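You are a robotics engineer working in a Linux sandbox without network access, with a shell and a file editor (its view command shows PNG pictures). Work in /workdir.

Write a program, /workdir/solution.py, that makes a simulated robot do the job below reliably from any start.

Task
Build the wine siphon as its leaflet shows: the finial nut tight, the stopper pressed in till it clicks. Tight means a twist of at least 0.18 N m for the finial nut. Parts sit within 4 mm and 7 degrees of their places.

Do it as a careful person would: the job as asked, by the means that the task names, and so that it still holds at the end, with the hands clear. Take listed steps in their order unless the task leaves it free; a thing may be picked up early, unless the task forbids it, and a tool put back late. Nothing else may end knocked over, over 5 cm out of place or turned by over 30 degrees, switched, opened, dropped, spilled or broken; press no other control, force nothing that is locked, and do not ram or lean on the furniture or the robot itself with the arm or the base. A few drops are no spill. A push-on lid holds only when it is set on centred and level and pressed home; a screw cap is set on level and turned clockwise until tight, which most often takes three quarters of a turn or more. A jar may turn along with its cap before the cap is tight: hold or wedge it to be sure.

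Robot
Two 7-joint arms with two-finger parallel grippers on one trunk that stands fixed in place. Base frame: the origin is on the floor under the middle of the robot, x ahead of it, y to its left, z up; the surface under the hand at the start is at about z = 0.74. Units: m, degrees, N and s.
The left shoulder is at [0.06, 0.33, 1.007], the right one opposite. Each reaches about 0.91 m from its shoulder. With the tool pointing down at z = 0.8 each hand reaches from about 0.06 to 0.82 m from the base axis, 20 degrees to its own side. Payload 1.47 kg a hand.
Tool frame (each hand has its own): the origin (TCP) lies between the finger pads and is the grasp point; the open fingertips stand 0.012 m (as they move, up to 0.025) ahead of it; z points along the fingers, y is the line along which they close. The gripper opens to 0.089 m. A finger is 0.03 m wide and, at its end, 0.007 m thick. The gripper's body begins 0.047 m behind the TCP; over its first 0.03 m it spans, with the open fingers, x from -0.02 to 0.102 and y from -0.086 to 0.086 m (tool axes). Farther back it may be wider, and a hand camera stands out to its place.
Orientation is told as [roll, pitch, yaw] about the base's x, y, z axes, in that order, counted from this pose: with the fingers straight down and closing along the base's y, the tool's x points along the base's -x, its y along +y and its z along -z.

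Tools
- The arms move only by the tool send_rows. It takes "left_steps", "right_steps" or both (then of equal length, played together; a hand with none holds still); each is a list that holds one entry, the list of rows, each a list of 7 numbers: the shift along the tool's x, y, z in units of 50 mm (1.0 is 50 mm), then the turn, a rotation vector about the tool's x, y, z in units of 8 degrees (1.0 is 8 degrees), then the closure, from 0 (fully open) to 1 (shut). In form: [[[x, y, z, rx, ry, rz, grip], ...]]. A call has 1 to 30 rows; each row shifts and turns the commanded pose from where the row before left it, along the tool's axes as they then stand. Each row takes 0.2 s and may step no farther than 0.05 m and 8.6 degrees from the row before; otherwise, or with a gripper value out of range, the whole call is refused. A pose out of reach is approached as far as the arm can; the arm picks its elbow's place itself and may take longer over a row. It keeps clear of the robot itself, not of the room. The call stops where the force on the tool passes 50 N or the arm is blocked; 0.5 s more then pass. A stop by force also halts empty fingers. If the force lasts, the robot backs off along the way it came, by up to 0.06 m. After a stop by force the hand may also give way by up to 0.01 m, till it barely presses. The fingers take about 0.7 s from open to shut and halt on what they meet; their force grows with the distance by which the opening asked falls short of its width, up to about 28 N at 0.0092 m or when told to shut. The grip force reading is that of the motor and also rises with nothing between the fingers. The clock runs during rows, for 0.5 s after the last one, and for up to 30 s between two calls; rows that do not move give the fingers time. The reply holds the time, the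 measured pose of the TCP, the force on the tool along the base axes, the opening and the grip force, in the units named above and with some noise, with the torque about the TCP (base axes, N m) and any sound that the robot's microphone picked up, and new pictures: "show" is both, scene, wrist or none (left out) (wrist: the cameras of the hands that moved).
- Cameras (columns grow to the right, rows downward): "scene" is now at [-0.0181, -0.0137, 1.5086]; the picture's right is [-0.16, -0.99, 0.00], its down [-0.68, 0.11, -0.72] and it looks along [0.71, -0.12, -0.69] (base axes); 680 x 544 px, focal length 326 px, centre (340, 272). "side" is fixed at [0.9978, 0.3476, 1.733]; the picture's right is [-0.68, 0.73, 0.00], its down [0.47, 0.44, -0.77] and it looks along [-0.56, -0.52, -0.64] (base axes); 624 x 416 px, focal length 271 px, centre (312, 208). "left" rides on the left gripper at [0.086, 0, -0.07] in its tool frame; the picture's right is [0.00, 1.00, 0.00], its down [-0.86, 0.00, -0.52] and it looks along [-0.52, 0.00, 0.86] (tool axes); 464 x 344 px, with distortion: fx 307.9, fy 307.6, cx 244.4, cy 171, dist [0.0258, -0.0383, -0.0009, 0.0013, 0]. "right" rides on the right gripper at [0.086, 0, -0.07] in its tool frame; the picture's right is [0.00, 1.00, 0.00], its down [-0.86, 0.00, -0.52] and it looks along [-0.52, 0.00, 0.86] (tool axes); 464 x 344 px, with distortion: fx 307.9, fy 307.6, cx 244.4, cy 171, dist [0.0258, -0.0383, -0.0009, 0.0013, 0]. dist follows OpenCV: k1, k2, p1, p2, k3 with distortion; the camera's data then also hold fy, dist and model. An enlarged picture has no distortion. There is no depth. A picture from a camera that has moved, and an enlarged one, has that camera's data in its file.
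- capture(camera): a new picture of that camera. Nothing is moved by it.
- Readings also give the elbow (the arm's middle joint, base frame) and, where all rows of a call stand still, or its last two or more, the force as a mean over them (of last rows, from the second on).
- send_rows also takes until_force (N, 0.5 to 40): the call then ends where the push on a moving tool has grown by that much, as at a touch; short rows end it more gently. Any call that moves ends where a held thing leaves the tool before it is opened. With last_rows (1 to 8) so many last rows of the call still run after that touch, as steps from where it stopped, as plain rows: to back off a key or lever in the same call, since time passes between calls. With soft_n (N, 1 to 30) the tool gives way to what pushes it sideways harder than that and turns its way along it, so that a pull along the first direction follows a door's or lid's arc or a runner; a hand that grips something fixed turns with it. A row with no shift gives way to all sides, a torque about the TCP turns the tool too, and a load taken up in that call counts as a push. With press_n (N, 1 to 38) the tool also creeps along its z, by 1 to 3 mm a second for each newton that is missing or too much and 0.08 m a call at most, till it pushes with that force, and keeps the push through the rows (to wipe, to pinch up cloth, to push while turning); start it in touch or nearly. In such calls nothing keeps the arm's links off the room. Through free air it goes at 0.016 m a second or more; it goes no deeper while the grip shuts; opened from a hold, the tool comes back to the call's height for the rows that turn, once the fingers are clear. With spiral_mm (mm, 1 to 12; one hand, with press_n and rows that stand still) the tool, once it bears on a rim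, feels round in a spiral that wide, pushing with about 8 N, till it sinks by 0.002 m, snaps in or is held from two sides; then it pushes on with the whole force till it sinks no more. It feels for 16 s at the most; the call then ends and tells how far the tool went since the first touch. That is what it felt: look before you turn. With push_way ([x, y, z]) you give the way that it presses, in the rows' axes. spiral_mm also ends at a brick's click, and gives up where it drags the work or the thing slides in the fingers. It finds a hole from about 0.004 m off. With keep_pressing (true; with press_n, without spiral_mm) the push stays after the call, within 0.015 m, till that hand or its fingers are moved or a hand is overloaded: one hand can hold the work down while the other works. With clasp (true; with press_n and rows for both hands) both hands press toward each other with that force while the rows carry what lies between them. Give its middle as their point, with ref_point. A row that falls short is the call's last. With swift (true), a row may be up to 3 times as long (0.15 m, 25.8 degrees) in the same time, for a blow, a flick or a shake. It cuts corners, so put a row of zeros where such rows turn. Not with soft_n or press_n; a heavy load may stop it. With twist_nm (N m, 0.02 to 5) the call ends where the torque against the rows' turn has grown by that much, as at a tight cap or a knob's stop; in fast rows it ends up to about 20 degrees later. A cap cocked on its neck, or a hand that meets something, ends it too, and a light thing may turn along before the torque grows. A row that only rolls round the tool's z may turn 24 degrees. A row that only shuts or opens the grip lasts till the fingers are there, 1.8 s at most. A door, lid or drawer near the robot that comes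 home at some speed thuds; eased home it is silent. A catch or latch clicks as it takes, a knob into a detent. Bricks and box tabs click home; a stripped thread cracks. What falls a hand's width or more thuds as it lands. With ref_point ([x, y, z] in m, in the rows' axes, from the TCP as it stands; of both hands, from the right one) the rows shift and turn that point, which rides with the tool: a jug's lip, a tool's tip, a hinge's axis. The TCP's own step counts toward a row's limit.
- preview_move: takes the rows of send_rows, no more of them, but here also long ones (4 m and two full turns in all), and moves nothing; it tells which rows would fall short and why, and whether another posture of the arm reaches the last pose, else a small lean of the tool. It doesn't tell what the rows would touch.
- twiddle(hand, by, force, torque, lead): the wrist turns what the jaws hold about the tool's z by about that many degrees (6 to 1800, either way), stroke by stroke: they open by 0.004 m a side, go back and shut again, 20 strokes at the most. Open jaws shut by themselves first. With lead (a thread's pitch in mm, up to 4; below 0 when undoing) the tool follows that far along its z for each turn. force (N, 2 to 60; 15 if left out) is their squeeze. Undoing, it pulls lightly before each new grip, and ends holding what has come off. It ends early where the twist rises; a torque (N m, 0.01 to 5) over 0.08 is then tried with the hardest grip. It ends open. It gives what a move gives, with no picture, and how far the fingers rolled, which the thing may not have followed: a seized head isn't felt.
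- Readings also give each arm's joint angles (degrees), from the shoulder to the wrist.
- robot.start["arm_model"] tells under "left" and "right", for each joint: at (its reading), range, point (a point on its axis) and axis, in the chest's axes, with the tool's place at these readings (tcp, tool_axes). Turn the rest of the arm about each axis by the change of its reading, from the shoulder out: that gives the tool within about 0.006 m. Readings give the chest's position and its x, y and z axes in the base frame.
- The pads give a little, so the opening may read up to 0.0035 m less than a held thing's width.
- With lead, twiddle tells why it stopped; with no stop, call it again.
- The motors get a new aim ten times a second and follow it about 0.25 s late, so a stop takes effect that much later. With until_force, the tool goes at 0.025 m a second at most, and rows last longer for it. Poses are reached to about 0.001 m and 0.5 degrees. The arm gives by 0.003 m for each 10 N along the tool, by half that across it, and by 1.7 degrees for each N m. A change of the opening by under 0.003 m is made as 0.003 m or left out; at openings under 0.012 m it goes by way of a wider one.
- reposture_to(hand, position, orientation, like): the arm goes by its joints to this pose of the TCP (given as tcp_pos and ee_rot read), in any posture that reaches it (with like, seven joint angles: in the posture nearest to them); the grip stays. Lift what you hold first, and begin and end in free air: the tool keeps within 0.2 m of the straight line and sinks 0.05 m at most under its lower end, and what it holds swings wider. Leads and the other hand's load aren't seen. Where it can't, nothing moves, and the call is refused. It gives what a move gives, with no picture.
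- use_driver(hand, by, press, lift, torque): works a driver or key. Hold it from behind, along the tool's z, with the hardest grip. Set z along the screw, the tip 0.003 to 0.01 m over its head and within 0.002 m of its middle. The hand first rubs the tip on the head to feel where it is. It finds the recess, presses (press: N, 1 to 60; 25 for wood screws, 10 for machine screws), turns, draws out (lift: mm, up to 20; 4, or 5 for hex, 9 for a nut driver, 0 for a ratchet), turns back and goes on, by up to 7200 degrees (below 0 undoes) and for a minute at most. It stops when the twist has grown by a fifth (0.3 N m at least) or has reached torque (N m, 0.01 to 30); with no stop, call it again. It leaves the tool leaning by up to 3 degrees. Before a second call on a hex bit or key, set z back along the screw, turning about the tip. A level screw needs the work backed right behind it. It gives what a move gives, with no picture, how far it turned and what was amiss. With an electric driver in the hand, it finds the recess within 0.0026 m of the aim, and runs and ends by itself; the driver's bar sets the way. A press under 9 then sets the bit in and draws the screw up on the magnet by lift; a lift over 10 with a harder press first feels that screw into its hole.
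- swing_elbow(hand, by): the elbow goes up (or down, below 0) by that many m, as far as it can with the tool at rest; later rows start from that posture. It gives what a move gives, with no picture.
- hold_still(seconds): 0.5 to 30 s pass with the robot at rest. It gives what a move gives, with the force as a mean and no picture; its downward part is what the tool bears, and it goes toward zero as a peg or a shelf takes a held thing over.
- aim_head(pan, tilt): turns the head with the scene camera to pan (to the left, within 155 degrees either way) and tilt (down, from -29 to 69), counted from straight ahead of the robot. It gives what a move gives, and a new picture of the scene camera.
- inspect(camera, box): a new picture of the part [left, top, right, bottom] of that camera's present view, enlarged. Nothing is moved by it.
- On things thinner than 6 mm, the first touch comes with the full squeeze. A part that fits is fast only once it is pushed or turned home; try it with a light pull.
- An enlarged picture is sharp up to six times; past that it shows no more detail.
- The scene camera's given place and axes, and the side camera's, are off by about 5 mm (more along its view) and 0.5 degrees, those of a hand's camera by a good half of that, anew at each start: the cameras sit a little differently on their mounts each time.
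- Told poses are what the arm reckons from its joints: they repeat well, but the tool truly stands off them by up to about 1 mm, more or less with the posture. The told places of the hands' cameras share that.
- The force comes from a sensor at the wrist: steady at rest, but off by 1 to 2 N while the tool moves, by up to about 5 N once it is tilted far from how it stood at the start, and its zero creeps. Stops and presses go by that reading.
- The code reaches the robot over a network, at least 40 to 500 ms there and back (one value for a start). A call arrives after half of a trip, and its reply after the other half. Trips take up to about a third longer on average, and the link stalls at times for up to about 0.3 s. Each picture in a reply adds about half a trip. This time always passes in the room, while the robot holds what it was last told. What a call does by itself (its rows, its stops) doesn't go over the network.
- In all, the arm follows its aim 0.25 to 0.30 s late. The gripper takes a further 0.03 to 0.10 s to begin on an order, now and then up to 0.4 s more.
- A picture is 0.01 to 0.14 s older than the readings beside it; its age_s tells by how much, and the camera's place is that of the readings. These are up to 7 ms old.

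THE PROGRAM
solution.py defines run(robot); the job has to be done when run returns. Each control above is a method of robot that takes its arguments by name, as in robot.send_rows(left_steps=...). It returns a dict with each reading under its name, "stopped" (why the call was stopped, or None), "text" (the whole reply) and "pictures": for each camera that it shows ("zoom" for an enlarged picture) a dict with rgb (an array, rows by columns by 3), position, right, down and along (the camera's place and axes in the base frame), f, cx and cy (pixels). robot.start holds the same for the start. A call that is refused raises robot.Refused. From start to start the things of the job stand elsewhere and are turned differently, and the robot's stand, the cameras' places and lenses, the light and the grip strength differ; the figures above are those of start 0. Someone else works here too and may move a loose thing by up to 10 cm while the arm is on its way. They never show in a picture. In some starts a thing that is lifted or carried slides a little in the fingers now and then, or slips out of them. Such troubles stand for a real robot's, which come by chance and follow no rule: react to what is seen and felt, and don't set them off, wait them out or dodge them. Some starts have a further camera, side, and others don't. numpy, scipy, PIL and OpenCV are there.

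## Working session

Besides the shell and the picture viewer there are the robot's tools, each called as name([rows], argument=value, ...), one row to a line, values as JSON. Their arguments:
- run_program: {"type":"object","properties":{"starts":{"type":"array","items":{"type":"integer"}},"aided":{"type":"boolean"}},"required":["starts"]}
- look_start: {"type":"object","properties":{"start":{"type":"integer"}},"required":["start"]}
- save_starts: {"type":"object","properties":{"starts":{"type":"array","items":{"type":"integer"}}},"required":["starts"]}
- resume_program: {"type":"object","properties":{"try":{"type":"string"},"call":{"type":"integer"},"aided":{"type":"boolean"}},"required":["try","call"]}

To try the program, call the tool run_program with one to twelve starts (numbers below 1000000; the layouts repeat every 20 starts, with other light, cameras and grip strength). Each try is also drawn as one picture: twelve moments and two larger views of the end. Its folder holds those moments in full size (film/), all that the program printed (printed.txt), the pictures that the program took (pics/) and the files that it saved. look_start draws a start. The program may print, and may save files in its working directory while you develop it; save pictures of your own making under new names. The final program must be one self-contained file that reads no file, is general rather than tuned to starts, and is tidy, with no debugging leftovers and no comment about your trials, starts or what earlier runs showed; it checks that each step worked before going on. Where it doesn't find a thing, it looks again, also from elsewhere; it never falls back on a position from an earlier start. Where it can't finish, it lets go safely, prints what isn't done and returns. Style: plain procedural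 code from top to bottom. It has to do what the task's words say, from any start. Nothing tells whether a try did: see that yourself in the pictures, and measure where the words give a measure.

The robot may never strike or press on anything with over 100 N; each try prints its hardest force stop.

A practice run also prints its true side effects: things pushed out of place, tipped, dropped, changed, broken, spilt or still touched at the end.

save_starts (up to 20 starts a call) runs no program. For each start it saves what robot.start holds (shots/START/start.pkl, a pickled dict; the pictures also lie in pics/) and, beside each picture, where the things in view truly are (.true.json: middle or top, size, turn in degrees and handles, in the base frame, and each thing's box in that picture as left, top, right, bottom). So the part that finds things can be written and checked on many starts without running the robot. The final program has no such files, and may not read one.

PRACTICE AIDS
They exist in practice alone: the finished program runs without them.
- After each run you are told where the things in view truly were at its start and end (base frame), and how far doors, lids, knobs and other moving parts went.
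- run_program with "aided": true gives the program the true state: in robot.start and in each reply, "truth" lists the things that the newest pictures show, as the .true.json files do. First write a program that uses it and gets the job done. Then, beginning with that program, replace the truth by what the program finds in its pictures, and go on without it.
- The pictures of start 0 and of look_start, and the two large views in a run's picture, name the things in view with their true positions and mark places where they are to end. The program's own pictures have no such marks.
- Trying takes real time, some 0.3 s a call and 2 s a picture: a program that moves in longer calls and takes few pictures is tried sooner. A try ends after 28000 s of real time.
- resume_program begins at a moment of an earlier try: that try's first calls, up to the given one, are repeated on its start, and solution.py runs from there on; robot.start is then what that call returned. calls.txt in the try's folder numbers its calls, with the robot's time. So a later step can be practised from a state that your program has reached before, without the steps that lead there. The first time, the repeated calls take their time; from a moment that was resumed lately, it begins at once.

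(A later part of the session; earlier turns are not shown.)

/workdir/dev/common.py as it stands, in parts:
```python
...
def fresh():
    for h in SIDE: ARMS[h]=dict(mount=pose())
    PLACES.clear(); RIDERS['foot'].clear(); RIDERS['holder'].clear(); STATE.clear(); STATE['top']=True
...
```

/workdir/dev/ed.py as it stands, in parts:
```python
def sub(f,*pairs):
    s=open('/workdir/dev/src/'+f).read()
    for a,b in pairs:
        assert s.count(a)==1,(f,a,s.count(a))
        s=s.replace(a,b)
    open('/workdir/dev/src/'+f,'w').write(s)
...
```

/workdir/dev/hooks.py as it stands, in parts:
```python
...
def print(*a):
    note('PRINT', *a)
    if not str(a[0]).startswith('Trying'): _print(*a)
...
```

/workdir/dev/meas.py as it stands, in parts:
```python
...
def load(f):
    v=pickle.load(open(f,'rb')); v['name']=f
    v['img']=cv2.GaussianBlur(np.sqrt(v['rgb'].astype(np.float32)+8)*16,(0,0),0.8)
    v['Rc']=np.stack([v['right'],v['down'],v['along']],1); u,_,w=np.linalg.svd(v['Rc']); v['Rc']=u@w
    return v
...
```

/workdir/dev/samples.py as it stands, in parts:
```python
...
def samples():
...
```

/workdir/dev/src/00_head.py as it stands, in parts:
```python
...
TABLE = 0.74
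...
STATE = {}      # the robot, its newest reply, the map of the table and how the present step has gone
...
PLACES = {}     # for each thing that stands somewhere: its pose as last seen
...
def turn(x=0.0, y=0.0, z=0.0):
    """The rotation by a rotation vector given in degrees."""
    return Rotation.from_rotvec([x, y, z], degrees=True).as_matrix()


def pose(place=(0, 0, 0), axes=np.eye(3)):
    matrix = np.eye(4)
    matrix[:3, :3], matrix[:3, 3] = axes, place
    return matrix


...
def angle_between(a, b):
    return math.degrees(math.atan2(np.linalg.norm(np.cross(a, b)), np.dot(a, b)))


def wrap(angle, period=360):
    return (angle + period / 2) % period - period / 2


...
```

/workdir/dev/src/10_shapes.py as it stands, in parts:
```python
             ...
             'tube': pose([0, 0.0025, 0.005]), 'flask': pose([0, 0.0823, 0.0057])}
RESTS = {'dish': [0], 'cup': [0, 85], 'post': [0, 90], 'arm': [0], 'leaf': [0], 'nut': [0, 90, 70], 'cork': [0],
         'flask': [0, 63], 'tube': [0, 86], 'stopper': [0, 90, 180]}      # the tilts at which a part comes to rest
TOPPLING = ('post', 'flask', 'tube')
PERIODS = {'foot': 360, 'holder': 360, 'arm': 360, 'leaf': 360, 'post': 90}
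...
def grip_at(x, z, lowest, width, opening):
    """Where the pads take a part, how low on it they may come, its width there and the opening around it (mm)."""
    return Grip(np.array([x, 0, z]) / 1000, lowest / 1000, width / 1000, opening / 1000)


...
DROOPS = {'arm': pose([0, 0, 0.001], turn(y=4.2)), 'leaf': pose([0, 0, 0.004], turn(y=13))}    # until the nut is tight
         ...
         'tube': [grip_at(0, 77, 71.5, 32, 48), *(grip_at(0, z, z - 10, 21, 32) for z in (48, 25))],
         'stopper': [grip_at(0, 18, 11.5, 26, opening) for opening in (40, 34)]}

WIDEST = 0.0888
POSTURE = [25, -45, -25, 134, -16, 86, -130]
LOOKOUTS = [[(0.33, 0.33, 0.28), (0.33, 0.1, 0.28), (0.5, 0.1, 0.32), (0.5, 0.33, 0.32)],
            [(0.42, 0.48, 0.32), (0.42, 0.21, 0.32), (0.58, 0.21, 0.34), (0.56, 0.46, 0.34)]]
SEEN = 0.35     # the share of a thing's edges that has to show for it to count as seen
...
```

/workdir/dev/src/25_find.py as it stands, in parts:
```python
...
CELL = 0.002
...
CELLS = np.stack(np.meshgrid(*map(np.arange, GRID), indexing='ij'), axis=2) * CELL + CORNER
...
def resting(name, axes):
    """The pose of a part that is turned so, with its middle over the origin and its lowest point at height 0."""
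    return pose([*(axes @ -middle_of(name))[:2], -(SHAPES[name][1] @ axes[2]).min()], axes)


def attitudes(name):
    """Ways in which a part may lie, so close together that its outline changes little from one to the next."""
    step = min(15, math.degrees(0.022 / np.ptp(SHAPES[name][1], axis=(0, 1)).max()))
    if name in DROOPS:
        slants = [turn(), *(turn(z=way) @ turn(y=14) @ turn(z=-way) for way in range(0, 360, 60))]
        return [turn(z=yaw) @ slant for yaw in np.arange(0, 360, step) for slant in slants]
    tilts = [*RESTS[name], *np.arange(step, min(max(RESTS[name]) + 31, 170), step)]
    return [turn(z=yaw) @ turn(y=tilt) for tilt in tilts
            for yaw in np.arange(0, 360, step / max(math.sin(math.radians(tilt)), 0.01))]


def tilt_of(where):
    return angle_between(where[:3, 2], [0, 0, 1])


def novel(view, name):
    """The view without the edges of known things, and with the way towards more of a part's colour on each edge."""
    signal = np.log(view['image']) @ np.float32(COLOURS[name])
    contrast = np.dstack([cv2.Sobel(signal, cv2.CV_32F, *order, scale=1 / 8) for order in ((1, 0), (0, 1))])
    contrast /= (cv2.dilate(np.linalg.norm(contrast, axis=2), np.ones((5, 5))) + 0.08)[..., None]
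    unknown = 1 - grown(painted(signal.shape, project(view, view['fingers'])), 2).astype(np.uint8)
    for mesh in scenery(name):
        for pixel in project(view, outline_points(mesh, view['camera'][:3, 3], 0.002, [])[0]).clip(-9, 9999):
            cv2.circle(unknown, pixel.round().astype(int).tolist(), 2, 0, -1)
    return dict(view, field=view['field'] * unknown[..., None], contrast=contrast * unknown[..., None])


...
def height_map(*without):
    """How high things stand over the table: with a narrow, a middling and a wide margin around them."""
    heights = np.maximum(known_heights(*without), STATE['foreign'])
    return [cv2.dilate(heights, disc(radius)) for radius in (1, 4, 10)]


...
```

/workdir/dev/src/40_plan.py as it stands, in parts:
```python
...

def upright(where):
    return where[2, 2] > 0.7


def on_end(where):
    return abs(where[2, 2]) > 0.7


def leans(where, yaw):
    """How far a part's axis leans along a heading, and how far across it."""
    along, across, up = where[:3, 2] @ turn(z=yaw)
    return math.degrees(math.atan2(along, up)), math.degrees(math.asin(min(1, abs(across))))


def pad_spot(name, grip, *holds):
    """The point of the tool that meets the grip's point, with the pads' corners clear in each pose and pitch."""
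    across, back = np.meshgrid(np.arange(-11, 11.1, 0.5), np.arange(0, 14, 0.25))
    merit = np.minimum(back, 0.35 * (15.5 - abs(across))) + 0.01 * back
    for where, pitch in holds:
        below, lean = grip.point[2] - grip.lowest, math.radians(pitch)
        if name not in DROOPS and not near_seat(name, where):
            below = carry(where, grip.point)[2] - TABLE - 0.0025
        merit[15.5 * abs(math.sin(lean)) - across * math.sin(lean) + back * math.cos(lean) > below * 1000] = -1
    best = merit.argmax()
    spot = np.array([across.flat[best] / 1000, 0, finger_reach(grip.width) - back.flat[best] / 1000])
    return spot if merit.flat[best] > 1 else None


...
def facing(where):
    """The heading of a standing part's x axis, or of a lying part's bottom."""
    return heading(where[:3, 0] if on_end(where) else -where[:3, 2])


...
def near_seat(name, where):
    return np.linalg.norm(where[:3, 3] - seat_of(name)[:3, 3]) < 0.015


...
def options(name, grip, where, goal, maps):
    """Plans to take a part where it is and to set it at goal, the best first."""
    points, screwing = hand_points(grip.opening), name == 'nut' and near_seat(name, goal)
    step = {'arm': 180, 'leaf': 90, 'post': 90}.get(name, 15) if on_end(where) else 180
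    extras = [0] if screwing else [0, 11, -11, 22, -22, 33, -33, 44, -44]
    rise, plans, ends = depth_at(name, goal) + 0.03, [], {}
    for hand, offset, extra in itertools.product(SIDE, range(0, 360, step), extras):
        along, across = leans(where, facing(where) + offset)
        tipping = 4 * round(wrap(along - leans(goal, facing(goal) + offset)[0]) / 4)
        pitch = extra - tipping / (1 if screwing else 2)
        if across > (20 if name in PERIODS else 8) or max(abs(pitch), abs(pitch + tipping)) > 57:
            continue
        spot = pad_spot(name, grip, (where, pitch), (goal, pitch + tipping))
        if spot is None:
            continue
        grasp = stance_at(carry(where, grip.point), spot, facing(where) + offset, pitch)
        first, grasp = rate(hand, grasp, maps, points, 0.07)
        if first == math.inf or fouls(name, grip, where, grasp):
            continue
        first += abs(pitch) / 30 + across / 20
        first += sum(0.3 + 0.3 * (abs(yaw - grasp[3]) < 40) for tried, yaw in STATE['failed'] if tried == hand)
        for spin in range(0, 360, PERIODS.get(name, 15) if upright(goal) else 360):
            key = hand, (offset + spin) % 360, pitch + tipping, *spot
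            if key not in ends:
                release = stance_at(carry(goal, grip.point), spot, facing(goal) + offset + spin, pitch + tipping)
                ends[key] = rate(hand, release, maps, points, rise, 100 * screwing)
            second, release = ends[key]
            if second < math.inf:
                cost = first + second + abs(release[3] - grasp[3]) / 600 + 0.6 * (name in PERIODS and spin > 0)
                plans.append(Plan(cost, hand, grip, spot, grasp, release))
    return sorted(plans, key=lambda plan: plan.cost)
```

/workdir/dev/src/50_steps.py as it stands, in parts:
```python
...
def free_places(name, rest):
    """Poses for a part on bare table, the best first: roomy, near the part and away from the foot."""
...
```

```bash
cd /workdir/dev; cat inject.py; echo ------; cat sched.py; echo ------; cat hooks.py; echo ------; cat build.py; echo -----; cat fall.sh; echo -----; cat t_fall.py; echo -----; cat replay.py; echo ----; cat ed.py; echo ----; cat zs.py; ls /workdir/runs | tail -50
```

```text
# ================================================================ emulated drops
_rng = np.random.default_rng(); _DROP = {}
_move = move
def move(hand, way, pace=0.03):
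    arm = ARMS[hand]; name = arm['holds']
    if name and _DROP.get(name):
        mode = _DROP[name][0]; way = np.vstack([arm['stance'], np.atleast_2d(way)]); z0 = arm['origin'][0][2]
        if mode == 'lift':
            h = _rng.uniform(0.03, 0.075); way = np.array([raised(arm['stance'], max(0.002, z0 + h - arm['stance'][2]))])
        elif np.linalg.norm(way[-1, :2] - way[0, :2]) > 0.03:
            way = way[1:max(3, int(len(way) * _rng.uniform(0.2, 0.9)))]
        else:
            return _move(hand, way[1:], pace)
        _DROP[name].pop(0); _move(hand, way, pace)
        g = 1 - min(WIDEST, arm['grip'].width + 0.006) / WIDEST; j = _rng.normal(size=6) * [0.06, 0.06, 0, 0.25, 0.25, 0.25]; j[2] = -0.1
        j = np.clip(j, -0.5, 0.5)
        call('send_rows', **{hand + '_steps': [[[*j.tolist(), 1.0], [*j.tolist(), g], [*(-j * [1, 1, -1, 1, 1, 1]).tolist(), g], [*(-j * [1, 1, -1, 1, 1, 1]).tolist(), g]]]})
        adopt_measured(hand); _move(hand, raised(arm['stance'], 0.02)); set_grip(hand, 0)
        note('INJECT', name, mode, round(arm['stance'][2] - z0 - 0.04, 3))
        raise Trouble('an emulated slip')
    return _move(hand, way, pace)
------
_POOL = [('cup', 'lift'), ('post', 'lift'), ('nut', 'lift'), ('leaf', 'carry'), ('cork', 'carry'), ('dish', 'carry'), ('arm', 'carry'), ('flask', 'lift'), ('tube', 'lift'), ('stopper', 'lift'), ('flask', 'carry'), ('post', 'carry')]
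_w = np.array([3, 3, 2, 2, 1.5, 1, 1, 1.5, 3, 4, 1, 0.5])
for _k in _rng.choice(len(_POOL), 4, replace=False, p=_w / _w.sum()): _DROP[_POOL[_k][0]] = [_POOL[_k][1]]
------


# ================================================================ development hooks
import time as _time, traceback as _tb, pickle as _pk
np.set_printoptions(suppress=True, linewidth=250)
_LOG = open('log.txt', 'w'); _N = dict(look=0, t0=_time.time())
_NAMES={'copper drip dish':'dish','stoneware tasting cup':'cup','square iron post':'post','ring arm':'arm','iron vine leaf':'leaf','cork ring':'cork','siphon flask':'flask','ice tube':'tube','finial nut':'nut','tube stopper':'stopper','parts holder':'holder','siphon foot':'foot'}
_TRUTH = {}; _T = {}
def _mid(name, where):
    v = SHAPES[name][1].reshape(-1, 3); return carry(where, (v.min(0) + v.max(0)) / 2)
def note(*a):
    _LOG.write(f"{STATE['reply']['time']:6.1f} L{_N['look']} " + ' '.join(map(str, a)) + '\n'); _LOG.flush()
    if a[0] == 'TROUBLE':
        _N['tr'] = _N.get('tr', 0) + 1
        if _N['tr'] > 16: raise RuntimeError('too many troubles')
def _take_truth(r):
    for t in r.get('truth') or []:
        if t['name'] in _NAMES: _TRUTH[_NAMES[t['name']]] = t
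class _Robot:
    def __init__(self, robot): self._r = robot; self.start = robot.start; self.Refused = robot.Refused
    def __getattr__(self, k):
        def f(**kw):
            if STATE['reply']['time'] > 1500: raise RuntimeError('too long')
            t0 = _time.time(); r = getattr(self._r, k)(**kw); _take_truth(r); _T[k] = _T.get(k, 0) + _time.time() - t0
            if r.get('stopped') and 'as much as was asked' not in r['stopped']: note('STOP', k, r['stopped'])
            if r.get('heard'): note('HEARD', r['heard'])
            for key in r:
                if 'out of reach' in key: note('REACH', key)
            return r
        return f
_look, _refit, _run = look, refit, run
_print = print
def print(*a):
    note('PRINT', *a)
    if not str(a[0]).startswith('Trying'): _print(*a)
def look(hand):
    v = _look(hand); _N['look'] += 1; v['n'] = _N['look']; v['draw'] = cv2.resize(v['rgb'], None, fx=1.5, fy=1.5, interpolation=cv2.INTER_CUBIC)
    cv2.putText(v['draw'], f"L{v['n']} {hand[0]}", (4, 22), 0, 0.7, (255, 255, 0), 2); cv2.imwrite(f"v{v['n']:03d}.jpg", v['draw'][..., ::-1])
    _pk.dump(dict(view={k: v[k] for k in ('camera', 'f', 'centre', 'rgb', 'tool', 'fingers')}, places=dict(PLACES), riders={k: list(x) for k, x in RIDERS.items()}, truth=dict(_TRUTH), hand=hand, holds=ARMS[hand]['holds'], gap=float(reading(hand, 'finger_gap'))), open(f"v{v['n']:03d}.pkl", 'wb'))
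    return v
def refit(name, views, *a, **k):
    where, share = _refit(name, views, *a, **k); v = views[-1]
    if name in _TRUTH and STATE['robot'].start.get('truth'): note('      true err', name, ((_mid(name, where) - _TRUTH[name]['centre']) * 1000).round(1), 'tilt', round(angle_between(where[:3, 2], [0, 0, 1]), 1), _TRUTH[name]['tilt'])
    try:
        px, n, _ = expected_edges(v, placed(SHAPES[name], where), pose(where[:3, 3]), [m[1] for m in scenery(name)], True)
        m, s, _ = edge_misses(v, px, n, 2)
        for p, mm, ss in zip(px, m, s):
            x, y = np.round((p + 0.5) * 1.5 - 0.5).astype(int); cv2.circle(v['draw'], (int(x), int(y)), 1, (0, 255, 0) if abs(mm) < 1 and ss > 3 else (255, 0, 255), -1)
        cv2.imwrite(f"v{v['n']:03d}.jpg", v['draw'][..., ::-1])
    except Exception: pass
    return where, share
def run(robot):
    try: _run(_Robot(robot))
    except Exception: note(_tb.format_exc()); print('CRASH', _tb.format_exc()[-80:])
    note('END real', round(_time.time() - _N['t0']), {k: round(v) for k, v in _T.items()}, 'cpu', round(_time.process_time()))
_survey = survey
def survey():
    _survey(); _pk.dump((dict(PLACES), STATE['foreign'], STATE['free'], STATE['wood']), open('world2.pkl', 'wb'))

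_centre, _press, _let_go = centre, press, let_go
def _stack(tag):
    if STATE['robot'].start.get('truth'):
        STATE['robot'].capture(camera=STATE['tried'][0]); ax = np.array(_TRUTH['foot']['centre'][:2]) + [0, 0.04]
        note('    stack', tag, {n: (((np.array(_TRUTH[n]['centre'][:2]) - ax) * 1000).round().astype(int).tolist(), _TRUTH[n]['tilt']) for n in ('cork', 'flask', 'tube', 'stopper') if n in _TRUTH and np.hypot(*(np.array(_TRUTH[n]['centre'][:2]) - ax)) < 0.02}, 'tcp', (reading(STATE['tried'][0], 'tcp_pos') * 1000).round(1))
def centre(hand, name):
    _stack('before centre'); r = _centre(hand, name); _stack('after centre'); return r
def press(hand):
    _stack('before press'); return _press(hand)
def let_go(hand):
    name = ARMS[hand]['holds']; _let_go(hand)
    if name in PLAY: _stack('after let go')
------
import glob,sys,re
src='\n\n'.join(open(f).read().strip('\n')+'\n' for f in sorted(glob.glob('/workdir/dev/src/*.py')))
if 'final' in sys.argv:
    src=re.sub(r"^ *(if [^\n]*: )?note\([^\n]*\n",'',src,flags=re.M)
else: src+=''.join(open(f'/workdir/dev/{f}.py').read() for f in ['hooks']+sys.argv[1:])
compile(src,'s','exec'); open('/workdir/solution.py','w').write(src); print(len(src.splitlines()),'lines')
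-----
export OMP_NUM_THREADS=1 OPENBLAS_NUM_THREADS=1
python3 t_fall.py 0 2 "$@" > /tmp/f0.txt 2>&1 & python3 t_fall.py 1 2 "$@" > /tmp/f1.txt 2>&1; wait; cat /tmp/f0.txt /tmp/f1.txt | sort -k3,3 -k2,2
-----
exec(open('/workdir/dev/common.py').read())
from samples import samples
cv2.setNumThreads(1)
LOG=[]
def note(*a): LOG.append(a)
def test(run,name,looks,place=None,guess=None):
    fresh(); P,STATE['foreign'],STATE['free'],STATE['wood']=pickle.load(open(f'/workdir/runs/{run}/world2.pkl','rb'))
    views=[]
    for n in looks: v,p=load_look(f'/workdir/runs/{run}/v{n:03d}.pkl'); views.append(v)
    t=p['truth'][name]; t0=time.time()
    place=np.array(t['centre'][:2])+[0.03,-0.04] if place is None else np.array(place)
    found=find_fallen(name,views,[place],[P[name]]*(name in IN_HOLDER),0.75); e=(mid(name,PLACES[name])-t['centre'])*1000; tl=angle_between(PLACES[name][:3,2],[0,0,1])
    ok=np.linalg.norm(e)<3.5 and abs(tl-t['tilt'])<6
    print('ok ' if ok else 'BAD',run[-3:],name,'true tilt',t['tilt'],round(tl),'off',np.round((np.array(t['centre'][:2])-place)*1000),'err',e.round(1),round(time.time()-t0),'s',found,LOG[-1][2][0][0],LOG[-1][3],flush=True)
    os.makedirs('/tmp/fall',exist_ok=True)
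    if ok: pickle.dump(PLACES[name],open(f'/tmp/fall/{run[-3:]}_{name}.pkl','wb'))
    ims=[overlay(v,[(SHAPES[name],PLACES[name])]) for v in views[:4]]
    os.makedirs('/tmp/fall',exist_ok=True); sheet(ims,f'/tmp/fall/{run[-3:]}_{name}.png',3)
if __name__=='__main__':
    part,of=int(sys.argv[1]),int(sys.argv[2]); S=[s for s in samples() if s['centre'][2]>0.7 and (not sys.argv[3:] or s['name'] in sys.argv[3:] or s['run'][-3:]+s['name'] in sys.argv[3:])]
    for s in S[part::of]: test(s['run'],s['name'],range(s['last']-2,s['last']+1),s['place'])
-----
exec(open('/workdir/dev/common.py').read())
def zooms(run):
    d=glob.glob('/workdir/runs/'+run+'*')[0]
    return {int(f.split('/')[-1].split('_')[0]):f for f in glob.glob(d+'/pics/*_zoom.png')}
def survey_of(run):
    global overview
    fresh(); Z=zooms(run); first=[Z[k] for k in sorted(Z)[:8]]
    STATE['failed']=[]
    for h in SIDE: ARMS[h].update(holds=None,closure=0.0)
    V={'left':[load_zoom(f,'left',WIDEST) for f in first[:4]],'right':[load_zoom(f,'right',WIDEST) for f in first[4:]]}
    for h in SIDE: calibrate(h,V[h])
    views=V['left']+V['right']; overview=lambda spots:list(views)
    survey(); return Z,views
def chart_image(extra=()):
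    bare,under,shown,past=STATE['seen']
    im=np.zeros((*GRID,3),np.uint8); im[shown]=(60,60,60); im[bare]=(150,120,80); im[STATE['free']&~bare]=(120,160,90); im[under]=(60,90,220)
    f=STATE['foreign']; im[f>0]=np.dstack([np.clip(100+f*550,0,255),0*f+40,0*f+40])[f>0]
    return im[::-1,::-1].copy()
----
def sub(f,*pairs):
    s=open('/workdir/dev/src/'+f).read()
    for a,b in pairs:
        assert s.count(a)==1,(f,a,s.count(a))
        s=s.replace(a,b)
    open('/workdir/dev/src/'+f,'w').write(s)
def block(f,start,end,new):
    s=open('/workdir/dev/src/'+f).read(); a=s.index(start); b=s.index(end,a) if end else len(s)
    open('/workdir/dev/src/'+f,'w').write(s[:a]+new+s[b:])
----
# montage of a final run's pictures: zs.py run first count [step]
import cv2,numpy as np,glob,sys
d=glob.glob('/workdir/runs/'+sys.argv[1]+'*')[0]
fs=sorted(glob.glob(d+'/pics/*_zoom.png'))
num=lambda f:int(f.split('/')[-1].split('_')[0])
fs.sort(key=num)
if ',' in sys.argv[2]: fs=[f for f in fs if str(num(f)) in sys.argv[2].split(',')]
else: fs=[f for f in fs if num(f)>=int(sys.argv[2])][:int(sys.argv[3])]
ims=[cv2.resize(cv2.imread(f),(400,297),interpolation=cv2.INTER_AREA) for f in fs]
for i,f in zip(ims,fs): cv2.putText(i,str(num(f)),(4,22),0,0.7,(0,255,255),2)
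while len(ims)%3: ims.append(ims[0]*0)
cv2.imwrite(sys.argv[4] if len(sys.argv)>4 else '/tmp/a.png',np.vstack([np.hstack(ims[i:i+3]) for i in range(0,len(ims),3)]))
033_start425
033_start426
033_start445
033_start446
034_start500
034_start501
034_start502
034_start503
034_start504
034_start505
034_start506
034_start507
034_start508
034_start509
034_start510
034_start511
035_start512
035_start513
035_start514
035_start515
035_start516
035_start517
035_start518
035_start519
035_start522
035_start524
035_start525
035_start526
036_start502
036_start504
036_start513
036_start515
036_start525
037_start515
038_start515
039_start525
040_start525
041_start513
042_start7340
042_start7341
042_start7343
042_start7347
042_start7348
042_start7349
042_start7350
042_start7351
042_start7353
042_start7355
042_start7357
042_start7359
```

```bash
cd /workdir/dev; cat samples.py; echo ----; cat common.py; echo ----; python3 - <<'E'
from samples import samples
import collections
d=collections.defaultdict(list)
for s in samples(): d[s['name']].append((s['run'][:3]+s['run'][9:],round(s.get('tilt',-1)),round(s['centre'][2],3)))
for k,v in d.items(): print(k,v)
E
echo; grep -h "fallen" /workdir/runs/0*/log.txt | awk '{print $4}' | sort | uniq -c
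```

```text
import glob,re,json
def samples():
    out=[]
    for d in sorted(glob.glob('/workdir/runs/020_*')):
        for l in open(d+'/log.txt'):
            if 'SAMPLE' in l:
                a,b=l.split('SAMPLE')[1].split('|'); a=a.split(); c=json.loads(b[:b.index(']')+1]); t,y=map(float,b[b.index(']')+1:].split())
                out.append(dict(run=d.split('/')[-1],name=a[0],mode=a[1],learn=int(a[2]),last=int(a[3]),place=[float(a[4]),float(a[5])],centre=c,tilt=t,yaw=y))
    return out
----
import glob,pickle,time,sys,os
def source(upto='99'):
    return ''.join(open(f).read() for f in sorted(glob.glob('/workdir/dev/src/*.py')) if os.path.basename(f)[:2]<=upto)
def note(*a): print(*a)
exec(compile(source(),'solution','exec'))
np.set_printoptions(suppress=True,precision=2,linewidth=200)
def load_view(f):
    p=pickle.load(open(f,'rb')); T=p['tool']
    if isinstance(T,tuple): T=pose(*T)
    return view_of(p,p['hand'],T,p.get('gap',WIDEST))
def fresh():
    for h in SIDE: ARMS[h]=dict(mount=pose())
    PLACES.clear(); RIDERS['foot'].clear(); RIDERS['holder'].clear(); STATE.clear(); STATE['top']=True
def overlay(view,things,creases=True,others=(),scale=1):
    im=cv2.resize(view['rgb'],None,fx=scale,fy=scale,interpolation=cv2.INTER_CUBIC)
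    for mesh,where in things:
        px,n,_=expected_edges(view,placed(mesh,where),pose(where[:3,3]),others,creases)
        if len(px)==0: continue
        m,s,_=edge_misses(view,px,n,2)
        for p,mm,ss in zip(px,m,s):
            x,y=np.round((p+0.5)*scale-0.5).astype(int); cv2.circle(im,(int(x),int(y)),1 if scale>1 else 0,(0,255,0) if abs(mm)<1 and ss>3 else (255,0,255),-1)
    return im
def sheet(ims,out,cols=4):
    ims=list(ims); h=max(i.shape[0] for i in ims); w=max(i.shape[1] for i in ims)
    ims=[cv2.copyMakeBorder(i,0,h-i.shape[0],0,w-i.shape[1],cv2.BORDER_CONSTANT) for i in ims]
    while len(ims)%cols: ims.append(ims[0]*0)
    cv2.imwrite(out,np.vstack([np.hstack(ims[i:i+cols]) for i in range(0,len(ims),cols)])[...,::-1])
NAMES={'copper drip dish':'dish','stoneware tasting cup':'cup','square iron post':'post','ring arm':'arm','iron vine leaf':'leaf','cork ring':'cork','siphon flask':'flask','ice tube':'tube','finial nut':'nut','tube stopper':'stopper','parts holder':'holder','siphon foot':'foot'}
def mid(name,where):
    v=SHAPES[name][1].reshape(-1,3); return carry(where,(v.min(0)+v.max(0))/2)
def load_look(f):
    p=pickle.load(open(f,'rb')); v=p['view']; v['image']=softened(v['rgb']); v['field']=edge_field(v['image'])
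    PLACES.clear(); PLACES.update(p['places']); RIDERS.update(p['riders']); return v,p
import json
def load_zoom(f,hand='left',gap=0.06):
    p=json.load(open(f.replace('.png','.json'))); p['rgb']=cv2.imread(f)[...,::-1].copy()
    cam=pose(p['position'],np.column_stack([p['right'],p['down'],p['along']]))
    u,_,vt=np.linalg.svd(cam[:3,:3]); cam[:3,:3]=u@vt; p['right'],p['down'],p['along']=cam[:3,:3].T
    a=math.atan2(0.52,0.86); m=pose([0.086,0,-0.07],np.column_stack([[0,1,0],[-math.cos(a),0,-math.sin(a)],[-math.sin(a),0,math.cos(a)]]))
    return view_of(p,hand,cam@np.linalg.inv(m),gap)
----
nut [('020100', 90, 0.754), ('020101', 70, 0.754), ('020102', 71, 0.754), ('020103', 90, 0.754), ('020104', 90, 0.754), ('020105', 90, 0.754), ('020106', 90, 0.754), ('020107', 90, 0.754), ('020109', 90, 0.754), ('020110', 71, 0.754), ('020112', 90, 0.754)]
arm [('020100', 0, 0.746), ('020101', 0, 0.746), ('020102', 106, 0.782), ('020103', 0, 0.746), ('020104', 0, 0.746), ('020105', 0, 0.746), ('020106', 0, 0.746), ('020107', 0, 0.746), ('020108', 0, 0.746), ('020109', 0, 0.746), ('020110', 0, 0.746), ('020112', 0, 0.746)]
cup [('020100', 0, 0.78), ('020101', 0, 0.764), ('020102', 85, 0.761), ('020103', 0, 0.764), ('020104', 85, 0.761), ('020105', 85, 0.761), ('020106', 85, 0.761), ('020107', 85, 0.761), ('020108', 86, 0.066), ('020109', 85, 0.761), ('020110', 85, 0.761), ('020112', 60, -59.988)]
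dish [('020100', 0, 0.747), ('020101', 0, 0.747), ('020102', 0, 0.747), ('020104', 0, 0.747), ('020105', 3, 0.749), ('020106', 5, 0.768), ('020107', 4, 0.765), ('020108', 20, 0.757), ('020109', 0, 0.747), ('020110', 0, 0.747)]
post [('020100', 57, 0.815), ('020101', 103, 0.776), ('020102', 90, 0.747), ('020103', 90, 0.761), ('020104', 0, 0.824), ('020105', 29, 0.802), ('020106', 103, 0.774), ('020107', 90, 0.749), ('020108', 0, 0.813), ('020109', 0, 0.824), ('020110', 90, 0.763), ('020112', 90, 0.803)]
flask [('020100', 0, 0.823), ('020101', 0, 0.823), ('020102', 0, 0.823), ('020103', 0, 0.823), ('020104', 66, 0.778), ('020105', 2, 0.833), ('020106', 0, 0.823), ('020107', 0, 0.823), ('020108', 0, 0.823), ('020109', 0, 0.823), ('020110', 63, 0.778), ('020112', 62, 0.779)]
cork [('020100', 0, 0.749), ('020101', 0, 0.749), ('020102', 0, 0.749), ('020103', 0, 0.749), ('020104', 0, 0.749), ('020105', 0, 0.749), ('020106', 0, 0.749), ('020107', 0, 0.749), ('020108', 0, 0.749), ('020109', 4, 0.767), ('020110', 0, 0.749), ('020112', 0, 0.749)]
leaf [('020100', 0, 0.746), ('020101', 0, 0.746), ('020102', 0, 0.762), ('020103', 81, 0.768), ('020104', 0, 0.746), ('020105', 0, 0.746), ('020106', 0, 0.746), ('020108', 0, 0.746), ('020109', 0, 0.746), ('020110', 0, 0.746), ('020112', 0, 0.746)]
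tube [('020100', 86, 0.753), ('020101', 32, 0.815), ('020102', 0, 0.797), ('020103', 0, 0.786), ('020104', 29, 0.814), ('020105', 0, 0.786), ('020106', 0, 0.786), ('020107', 73, 0.76), ('020108', 0, 0.786), ('020109', 0, 0.786), ('020110', 86, 0.756), ('020112', 69, 0.798)]
stopper [('020101', 92, 0.013), ('020102', 180, 0.752), ('020104', 92, 0.753), ('020107', 119, 0.756), ('020109', 180, 0.752)]

     13 arm
     17 cork
      9 cup
     16 dish
      6 flask
     12 leaf
     46 nut
     28 post
     15 stopper
      5 tube
```

```bash
cd /workdir/runs; for f in 0*/log.txt; do grep -A12 "INJECT" $f | grep -E "INJECT|fallen" | sed -E "s/^ *[0-9.]+ L[0-9]+ //" | awk -v r=${f%%/*} '/INJECT/{n=$2;m=$3;done=0;next} /fallen/&&$2==n&&!done{done=1; s=$0; sub(/^[^\]]*\], /,"",s); sub(/\).*/,"",s); print n,m,s,r}'; done | sort | awk '{k=$1" "$2; a[k]=a[k]" "$3} END{for(k in a) print k":"a[k]}' | sort; echo; grep -h "Trying again" 0[2-4]*/printed.txt | sed -E 's/\[.*//; s/[0-9.]+/N/g' | sort | uniq -c | sort -rn | head -40
```

```text
arm carry: 0
cork carry: 0
cup lift: 85 85 85
flask carry: 1
flask lift: 0
leaf carry: 0 0 0 0 20
nut lift: 70 90 90 90
post carry: 0 0 90 90
post lift: 0 0 0 0 90 90
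stopper lift: 0 0 0 0 50 70 90
tube lift: 0 0 1

     25 Trying again, as no hand can take the nutN
     16 Trying again, as the right hand was stopped: stopped in row N (right hand): the held thing left the tool; the commanded pose is now the measured oneN
     12 Trying again, as no hand can take the corkN
     11 Trying again, as the nut is not where it should beN
     10 Trying again, as no hand can take the postN
      9 Trying again, as the arm does not go into its placeN
      8 Trying again, as the leaf is not where it should beN
      7 Trying again, as the left hand was stopped: stopped in row N (left hand): the held thing left the tool; the commanded pose is now the measured oneN
      6 Trying again, as the cup is not where it should beN
      5 Trying again, as the dish is not where it should beN
      4 Trying again, as the fingers closed to N mm on the leafN
      3 Trying again, as the arm is not where it should beN
      2 Trying again, as the right hand falls short of 
      2 Trying again, as the left hand falls short of 
      2 Trying again, as the cork is not where it should beN
      2 Trying again, as nothing bears the armN
      1 Trying again, as the nut does not run on its thread: the grip shut on nothingN
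      1 Trying again, as the nut does not go into its placeN
      1 Trying again, as the fingers closed to N mm on the cupN
      1 Trying again, as the dish does not go into its placeN
      1 Trying again, as the cork does not go into its placeN
      1 Trying again, as nothing bears the stopperN
```

```bash
cd /workdir/dev; diff -rq src keep/src_033; python3 - <<'E'
from ed import *
sub('10_shapes.py',
("""RESTS = {'dish': [0], 'cup': [0, 85], 'post': [0, 90], 'arm': [0], 'leaf': [0], 'nut': [0, 90, 70], 'cork': [0],
         'flask': [0, 63], 'tube': [0, 86], 'stopper': [0, 90, 180]}      # the tilts at which a part comes to rest
""","""# The tilts at which a part comes to rest.
RESTS = {'dish': [0, 180], 'cup': [0, 85, 180], 'post': [0, 90], 'arm': [0], 'leaf': [0, 170], 'nut': [0, 90, 70],
         'cork': [0, 180], 'flask': [0, 63], 'tube': [0, 86], 'stopper': [0, 90, 180]}
"""),
("""         'stopper': [grip_at(0, 18, 11.5, 26, opening) for opening in (40, 34)]}
""","""         'stopper': [grip_at(0, 18, 11.5, 26, opening) for opening in (40, 34)]}
# For a part that lies upside down: the grip, the tilt at which it is let go, and the height that the hand needs then.
OVERTURNS = {'dish': (grip_at(0, 4, 4, 58, 76), 70, 0.034), 'cup': (grip_at(0, 16, 16, 41, 66), 85, 0.002),
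             'leaf': (grip_at(-3, 4, 4, 24, 56), 72, 0.002), 'cork': (grip_at(0, 10, 10, 60, 78), 74, 0.034),
             'stopper': (grip_at(0, 13, 13, 26, 40), 90, 0.006)}
"""))
sub('25_find.py',
("""        return [turn(z=yaw) @ slant for yaw in np.arange(0, 360, step) for slant in slants]
""","""        return [turn(z=yaw) @ slant @ turn(y=tilt) for yaw in np.arange(0, 360, step) for slant in slants
                for tilt in RESTS[name]]
"""),
("""def tilt_of(where):
    return angle_between(where[:3, 2], [0, 0, 1])
""","""def tilt_of(where):
    return angle_between(where[:3, 2], [0, 0, 1])


def upright(where):
    return where[2, 2] > 0.7


def upside_down(where):
    return where[2, 2] < -0.7


def on_end(where):
    return upright(where) or upside_down(where)
"""))
sub('40_plan.py',
("""def upright(where):
    return where[2, 2] > 0.7


def on_end(where):
    return abs(where[2, 2]) > 0.7


""",""),
("""        if name not in DROOPS and not near_seat(name, where):
""","""        if not (name in DROOPS and upright(where) or near_seat(name, where)):
"""),
("""        tipping = 4 * round(wrap(along - leans(goal, facing(goal) + offset)[0]) / 4)
""","""        onto = facing(goal) + (180 if upside_down(where) and name not in PERIODS else offset)
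        tipping = 4 * round(wrap(along - leans(goal, onto)[0]) / 4)
"""),
("""        for spin in range(0, 360, PERIODS.get(name, 15) if upright(goal) else 360):
            key = hand, (offset + spin) % 360, pitch + tipping, *spot
""","""        for spin in range(0, 360, PERIODS.get(name, 15) if on_end(goal) else 360):
            key = hand, round(onto + spin) % 360, pitch + tipping, *spot
"""),
("facing(goal) + offset + spin, pitch + tipping)","onto + spin, pitch + tipping)"))
E
cat > t_over.py <<'E'
exec(open('/workdir/dev/common.py').read())
cv2.setNumThreads(1)
def note(*a): pass
runs=sorted(glob.glob('/workdir/runs/020_*'))
rng=np.random.default_rng(0)
for name in sys.argv[1:] or OVERTURNS:
  grip,tilt,lift=OVERTURNS[name]; out=[]
  for run in runs[:6]:
    fresh(); P,STATE['foreign'],STATE['free'],STATE['wood']=pickle.load(open(run+'/world2.pkl','rb')); PLACES.update(P); STATE['failed']=[]
    maps=height_map(name); clear=STATE['free']&(maps[0]<=0); m=cv2.distanceTransform(clear.astype(np.uint8),cv2.DIST_L2,5)*CELL
    near=np.linalg.norm(CELLS-(P['foot'][:2,3]+P['holder' if name=='stopper' else name][:2,3])/2,axis=2)<0.15
    cells=CELLS[(m>0.035)&near]
    for k in range(3):
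        PLACES[name]=pose([*cells[rng.integers(len(cells))],TABLE],turn(z=rng.uniform(0,360)))@resting(name,turn(y=RESTS[name][-1]))
        t0=time.time(); tipped=list(free_places(name,pose([0,0,lift])@resting(name,turn(y=tilt))))
        pl=[(p.cost,i,p) for i,g in enumerate(tipped) for p in options(name,grip,PLACES[name],g,maps)[:1]]
        same=len(options(name,grip,PLACES[name],PLACES[name],maps))
        if pl:
            c,i,p=min(pl); print(name,run[-3:],PLACES[name][:2,3],len(tipped),len(pl),'cost',round(c,2),i,p.hand,p.grasp,p.release,(p.spot*1000).round(1),same,round(time.time()-t0,1),'s',flush=True)
        else: print(name,run[-3:],PLACES[name][:2,3],round(facing(PLACES[name])),len(tipped),'NONE',same,round(time.time()-t0,1),'s',flush=True)
E
export OMP_NUM_THREADS=1 OPENBLAS_NUM_THREADS=1; (timeout 550 python3 t_over.py leaf dish > /tmp/o1.txt 2>&1 & timeout 550 python3 t_over.py stopper cork cup > /tmp/o2.txt 2>&1; wait); cat /tmp/o1.txt /tmp/o2.txt
```

```text
leaf 100 [ 0.54 -0.23] -83 85 NONE 21 2.0 s
leaf 100 [ 0.54 -0.29] -165 96 NONE 8 2.0 s
leaf 100 [ 0.46 -0.19] 113 79 NONE 3 1.8 s
leaf 101 [ 0.37 -0.09] 88 66 cost 1.62 11 right [  0.39  -0.1    0.77 -31.41 -48.  ] [  0.38  -0.18   0.81 -30.    48.  ] [-7.5  0.  22.5] 40 2.3 s
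leaf 101 [ 0.43 -0.11] 88 67 cost 1.79 58 right [  0.43  -0.12   0.77 -97.38 -48.  ] [  0.39  -0.28   0.81 -60.    48.  ] [-7.5  0.  22.5] 26 2.1 s
leaf 101 [ 0.42 -0.15] 88 65 cost 2.24 79 right [   0.4    -0.15    0.77 -164.3   -48.  ] [   0.43   -0.36    0.81 -150.     48.  ] [-7.5  0.  22.5] 31 2.3 s
leaf 102 [ 0.42 -0.  ] 82 32 cost 2.26 69 right [  0.43  -0.02   0.77 -66.29 -48.  ] [  0.35  -0.08   0.81 -30.    48.  ] [-7.5  0.  22.5] 33 1.8 s
leaf 102 [0.52 0.05] -179 84 NONE 2 1.6 s
leaf 102 [0.42 0.04] -168 82 NONE 33 2.0 s
leaf 103 [ 0.52 -0.52] 83 96 NONE 15 1.8 s
leaf 103 [ 0.54 -0.48] 131 96 NONE 2 2.4 s
leaf 103 [ 0.39 -0.43] 74 44 cost 2.13 69 right [   0.38   -0.44    0.77 -165.07  -48.  ] [   0.41   -0.62    0.81 -150.     48.  ] [-7.5  0.  22.5] 13 2.0 s
leaf 104 [ 0.34 -0.24] 85 59 cost 2.28 67 right [   0.33   -0.23    0.77 -207.83  -48.  ] [   0.44   -0.52    0.81 -180.     48.  ] [-7.5  0.  22.5] 18 2.3 s
leaf 104 [ 0.41 -0.36] -170 87 NONE 14 1.9 s
leaf 104 [ 0.34 -0.3 ] 85 52 cost 1.8 81 right [   0.33   -0.31    0.77 -118.58  -48.  ] [   0.42   -0.56    0.81 -120.     48.  ] [-7.5  0.  22.5] 14 1.6 s
leaf 105 [ 0.5  -0.03] 90 60 cost 1.9 64 right [   0.49   -0.04    0.77 -127.01  -48.  ] [  0.5   -0.24   0.81 -60.    48.  ] [-7.5  0.  22.5] 31 1.8 s
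leaf 105 [ 0.51 -0.08] 90 65 cost 1.98 73 left [  0.5   -0.07   0.77 138.12 -48.  ] [ 0.48  0.07  0.81 30.   48.  ] [-7.5  0.  22.5] 31 2.1 s
leaf 105 [0.59 0.05] 179 79 NONE 24 1.1 s
dish 100 [ 0.53 -0.09] 70 30 cost 2.73 56 left [  0.52  -0.09   0.77 141.8  -56.  ] [ 0.49  0.23  0.81 60.   56.  ] [-8.5  0.  18.7] 1375 9.2 s
dish 100 [0.59 0.05] 74 11 cost 3.06 71 right [  0.59   0.04   0.77 -80.83 -56.  ] [  0.47  -0.02   0.81 -30.    56.  ] [-8.5  0.  18.7] 101 9.6 s
dish 100 [ 0.53 -0.13] 80 35 cost 3.1 77 right [   0.53   -0.14    0.77 -129.99  -56.  ] [  0.5   -0.48   0.81 -90.    56.  ] [-8.5  0.  18.7] 190 10.2 s
dish 101 [0.42 0.14] 78 27 cost 2.76 18 right [   0.41    0.13    0.77 -116.37  -56.  ] [ 0.37  0.1   0.81  0.   56.  ] [-8.5  0.  18.7] 3986 10.7 s
dish 101 [0.41 0.04] 90 42 cost 2.58 76 right [  0.4    0.03   0.77 -95.87 -56.  ] [  0.39  -0.27   0.81 -60.    56.  ] [-8.5  0.  18.7] 4901 13.2 s
dish 101 [0.42 0.04] 78 35 cost 2.59 64 right [  0.42   0.03   0.77 -98.31 -56.  ] [  0.39  -0.27   0.81 -60.    56.  ] [-8.5  0.  18.7] 4703 11.8 s
dish 102 [0.4  0.15] 66 26 cost 2.73 12 right [  0.4    0.14   0.77 -99.78 -56.  ] [ 0.37  0.09  0.81  0.   56.  ] [-8.5  0.  18.7] 2258 10.2 s
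dish 102 [0.41 0.04] 78 29 cost 2.6 50 left [  0.41   0.05   0.77 111.26 -56.  ] [ 0.39  0.33  0.81 60.   56.  ] [-8.5  0.  18.7] 4554 11.8 s
dish 102 [0.41 0.11] 70 26 cost 2.68 0 right [  0.41   0.1    0.77 -94.25 -56.  ] [ 0.37  0.13  0.81  0.   56.  ] [-8.5  0.  18.7] 2158 9.5 s
dish 103 [ 0.39 -0.09] 76 33 cost 2.58 62 left [  0.39  -0.08   0.77  85.87 -56.  ] [ 0.38  0.16  0.81 60.   56.  ] [-8.5  0.  18.7] 1167 8.8 s
dish 103 [0.43 0.1 ] 72 25 cost 2.72 71 right [   0.42    0.09    0.77 -118.35  -56.  ] [  0.38  -0.02   0.81 -30.    56.  ] [-8.5  0.  18.7] 809 9.3 s
dish 103 [ 0.42 -0.05] 72 31 cost 2.61 51 left [  0.42  -0.04   0.77  95.98 -56.  ] [ 0.39  0.16  0.81 90.   56.  ] [-8.5  0.  18.7] 3931 10.2 s
dish 104 [0.38 0.07] 84 38 cost 2.56 62 left [  0.38   0.08   0.77  96.78 -56.  ] [ 0.39  0.32  0.81 60.   56.  ] [-8.5  0.  18.7] 2738 12.7 s
dish 104 [0.45 0.2 ] 86 32 cost 2.86 38 left [  0.44   0.2    0.77 194.35 -56.  ] [ 0.39  0.3   0.81 60.   56.  ] [-8.5  0.  18.7] 612 11.6 s
dish 104 [0.35 0.05] 84 38 cost 2.59 62 left [  0.35   0.06   0.77 104.75 -56.  ] [ 0.39  0.32  0.81 60.   56.  ] [-8.5  0.  18.7] 3997 13.4 s
dish 105 [ 0.51 -0.07] 76 32 cost 2.44 70 right [  0.51  -0.08   0.77 -61.64 -56.  ] [  0.51  -0.25   0.81 -60.    56.  ] [-8.5  0.  18.7] 5134 11.4 s
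dish 105 [ 0.53 -0.02] 76 29 cost 2.54 74 right [  0.53  -0.03   0.77 -89.47 -56.  ] [  0.51  -0.25   0.81 -60.    56.  ] [-8.5  0.  18.7] 5160 10.7 s
dish 105 [ 0.52 -0.06] 80 33 cost 2.51 72 right [  0.52  -0.07   0.77 -83.92 -56.  ] [  0.51  -0.25   0.81 -60.    56.  ] [-8.5  0.  18.7] 5042 10.3 s
stopper 100 [0.57 0.06] 86 14 cost 2.54 60 right [  0.57   0.05   0.77 -67.88 -55.  ] [ 0.43  0.06  0.77 -0.   33.  ] [-6.5  0.  22. ] 273 32.5 s
stopper 100 [0.56 0.05] 86 39 cost 2.52 60 right [  0.56   0.04   0.77 -60.25 -55.  ] [ 0.43  0.06  0.77  0.   33.  ] [-6.5  0.  22. ] 659 28.6 s
stopper 100 [0.51 0.14] 86 42 cost 1.95 76 left [  0.52   0.15   0.77  82.78 -55.  ] [ 0.48  0.35  0.77 60.   33.  ] [-6.5  0.  22. ] 904 29.2 s
stopper 101 [0.4  0.13] 96 37 cost 2.14 24 right [  0.4    0.12   0.77 -91.41 -55.  ] [ 0.36  0.1   0.77  0.   33.  ] [-6.5  0.  22. ] 4704 35.3 s
stopper 101 [0.44 0.1 ] 96 37 cost 2.25 12 right [   0.43    0.09    0.77 -127.38  -55.  ] [ 0.36  0.1   0.77  0.   33.  ] [-6.5  0.  22. ] 4205 35.7 s
stopper 101 [0.44 0.16] 96 35 cost 2.26 66 left [  0.43   0.16   0.77 180.7  -55.  ] [  0.42   0.44   0.77 180.    33.  ] [-6.5  0.  22. ] 2840 36.4 s
stopper 102 [ 0.44 -0.02] 84 47 cost 2.07 27 left [  0.43  -0.     0.77  98.71 -55.  ] [ 0.36  0.19  0.77 90.   33.  ] [-6.5  0.  22. ] 4672 30.2 s
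stopper 102 [0.56 0.06] 84 42 cost 2.68 23 right [   0.55    0.05    0.77 -119.01  -55.  ] [  0.36   0.04   0.77 -30.    33.  ] [-6.5  0.  22. ] 86 23.2 s
stopper 102 [0.43 0.04] 72 34 cost 2.13 27 left [  0.42   0.05   0.77 117.09 -55.  ] [ 0.36  0.19  0.77 90.   33.  ] [-6.5  0.  22. ] 4103 26.9 s
stopper 103 [0.52 0.01] 96 48 cost 2.54 23 right [  0.52  -0.01   0.77 -82.32 -55.  ] [  0.38  -0.03   0.77 -30.    33.  ] [-6.5  0.  22. ] 313 32.6 s
stopper 103 [0.51 0.01] 96 48 cost 2.33 23 right [   0.5     0.      0.77 -169.26  -55.  ] [  0.38  -0.03   0.77 -30.    33.  ] [-6.5  0.  22. ] 392 30.2 s
stopper 103 [ 0.4  -0.03] 96 53 cost 2.04 38 left [  0.4   -0.01   0.77  89.93 -55.  ] [ 0.38  0.23  0.77 60.   33.  ] [-6.5  0.  22. ] 4491 33.6 s
stopper 104 [0.39 0.08] 96 54 cost 2.0 62 left [  0.39   0.09   0.77  92.17 -55.  ] [ 0.39  0.34  0.77 60.   33.  ] [-6.5  0.  22. ] 1884 30.5 s
stopper 104 [0.41 0.09] 96 54 cost 2.02 62 left [  0.41   0.11   0.77 100.2  -55.  ] [ 0.39  0.34  0.77 60.   33.  ] [-6.5  0.  22. ] 1500 31.3 s
stopper 104 [0.39 0.07] 96 53 cost 2.05 62 left [  0.38   0.08   0.77 106.42 -55.  ] [ 0.39  0.34  0.77 60.   33.  ] [-6.5  0.  22. ] 2459 34.1 s
stopper 105 [ 0.56 -0.02] 96 63 cost 2.0 86 left [  0.56  -0.01   0.77  82.99 -55.  ] [ 0.49  0.2   0.77 60.   33.  ] [-6.5  0.  22. ] 4764 33.6 s
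stopper 105 [ 0.57 -0.05] 96 68 cost 2.02 94 right [   0.56   -0.06    0.77 -101.88  -55.  ] [  0.51  -0.32   0.77 -60.    33.  ] [-6.5  0.  22. ] 4462 31.3 s
```

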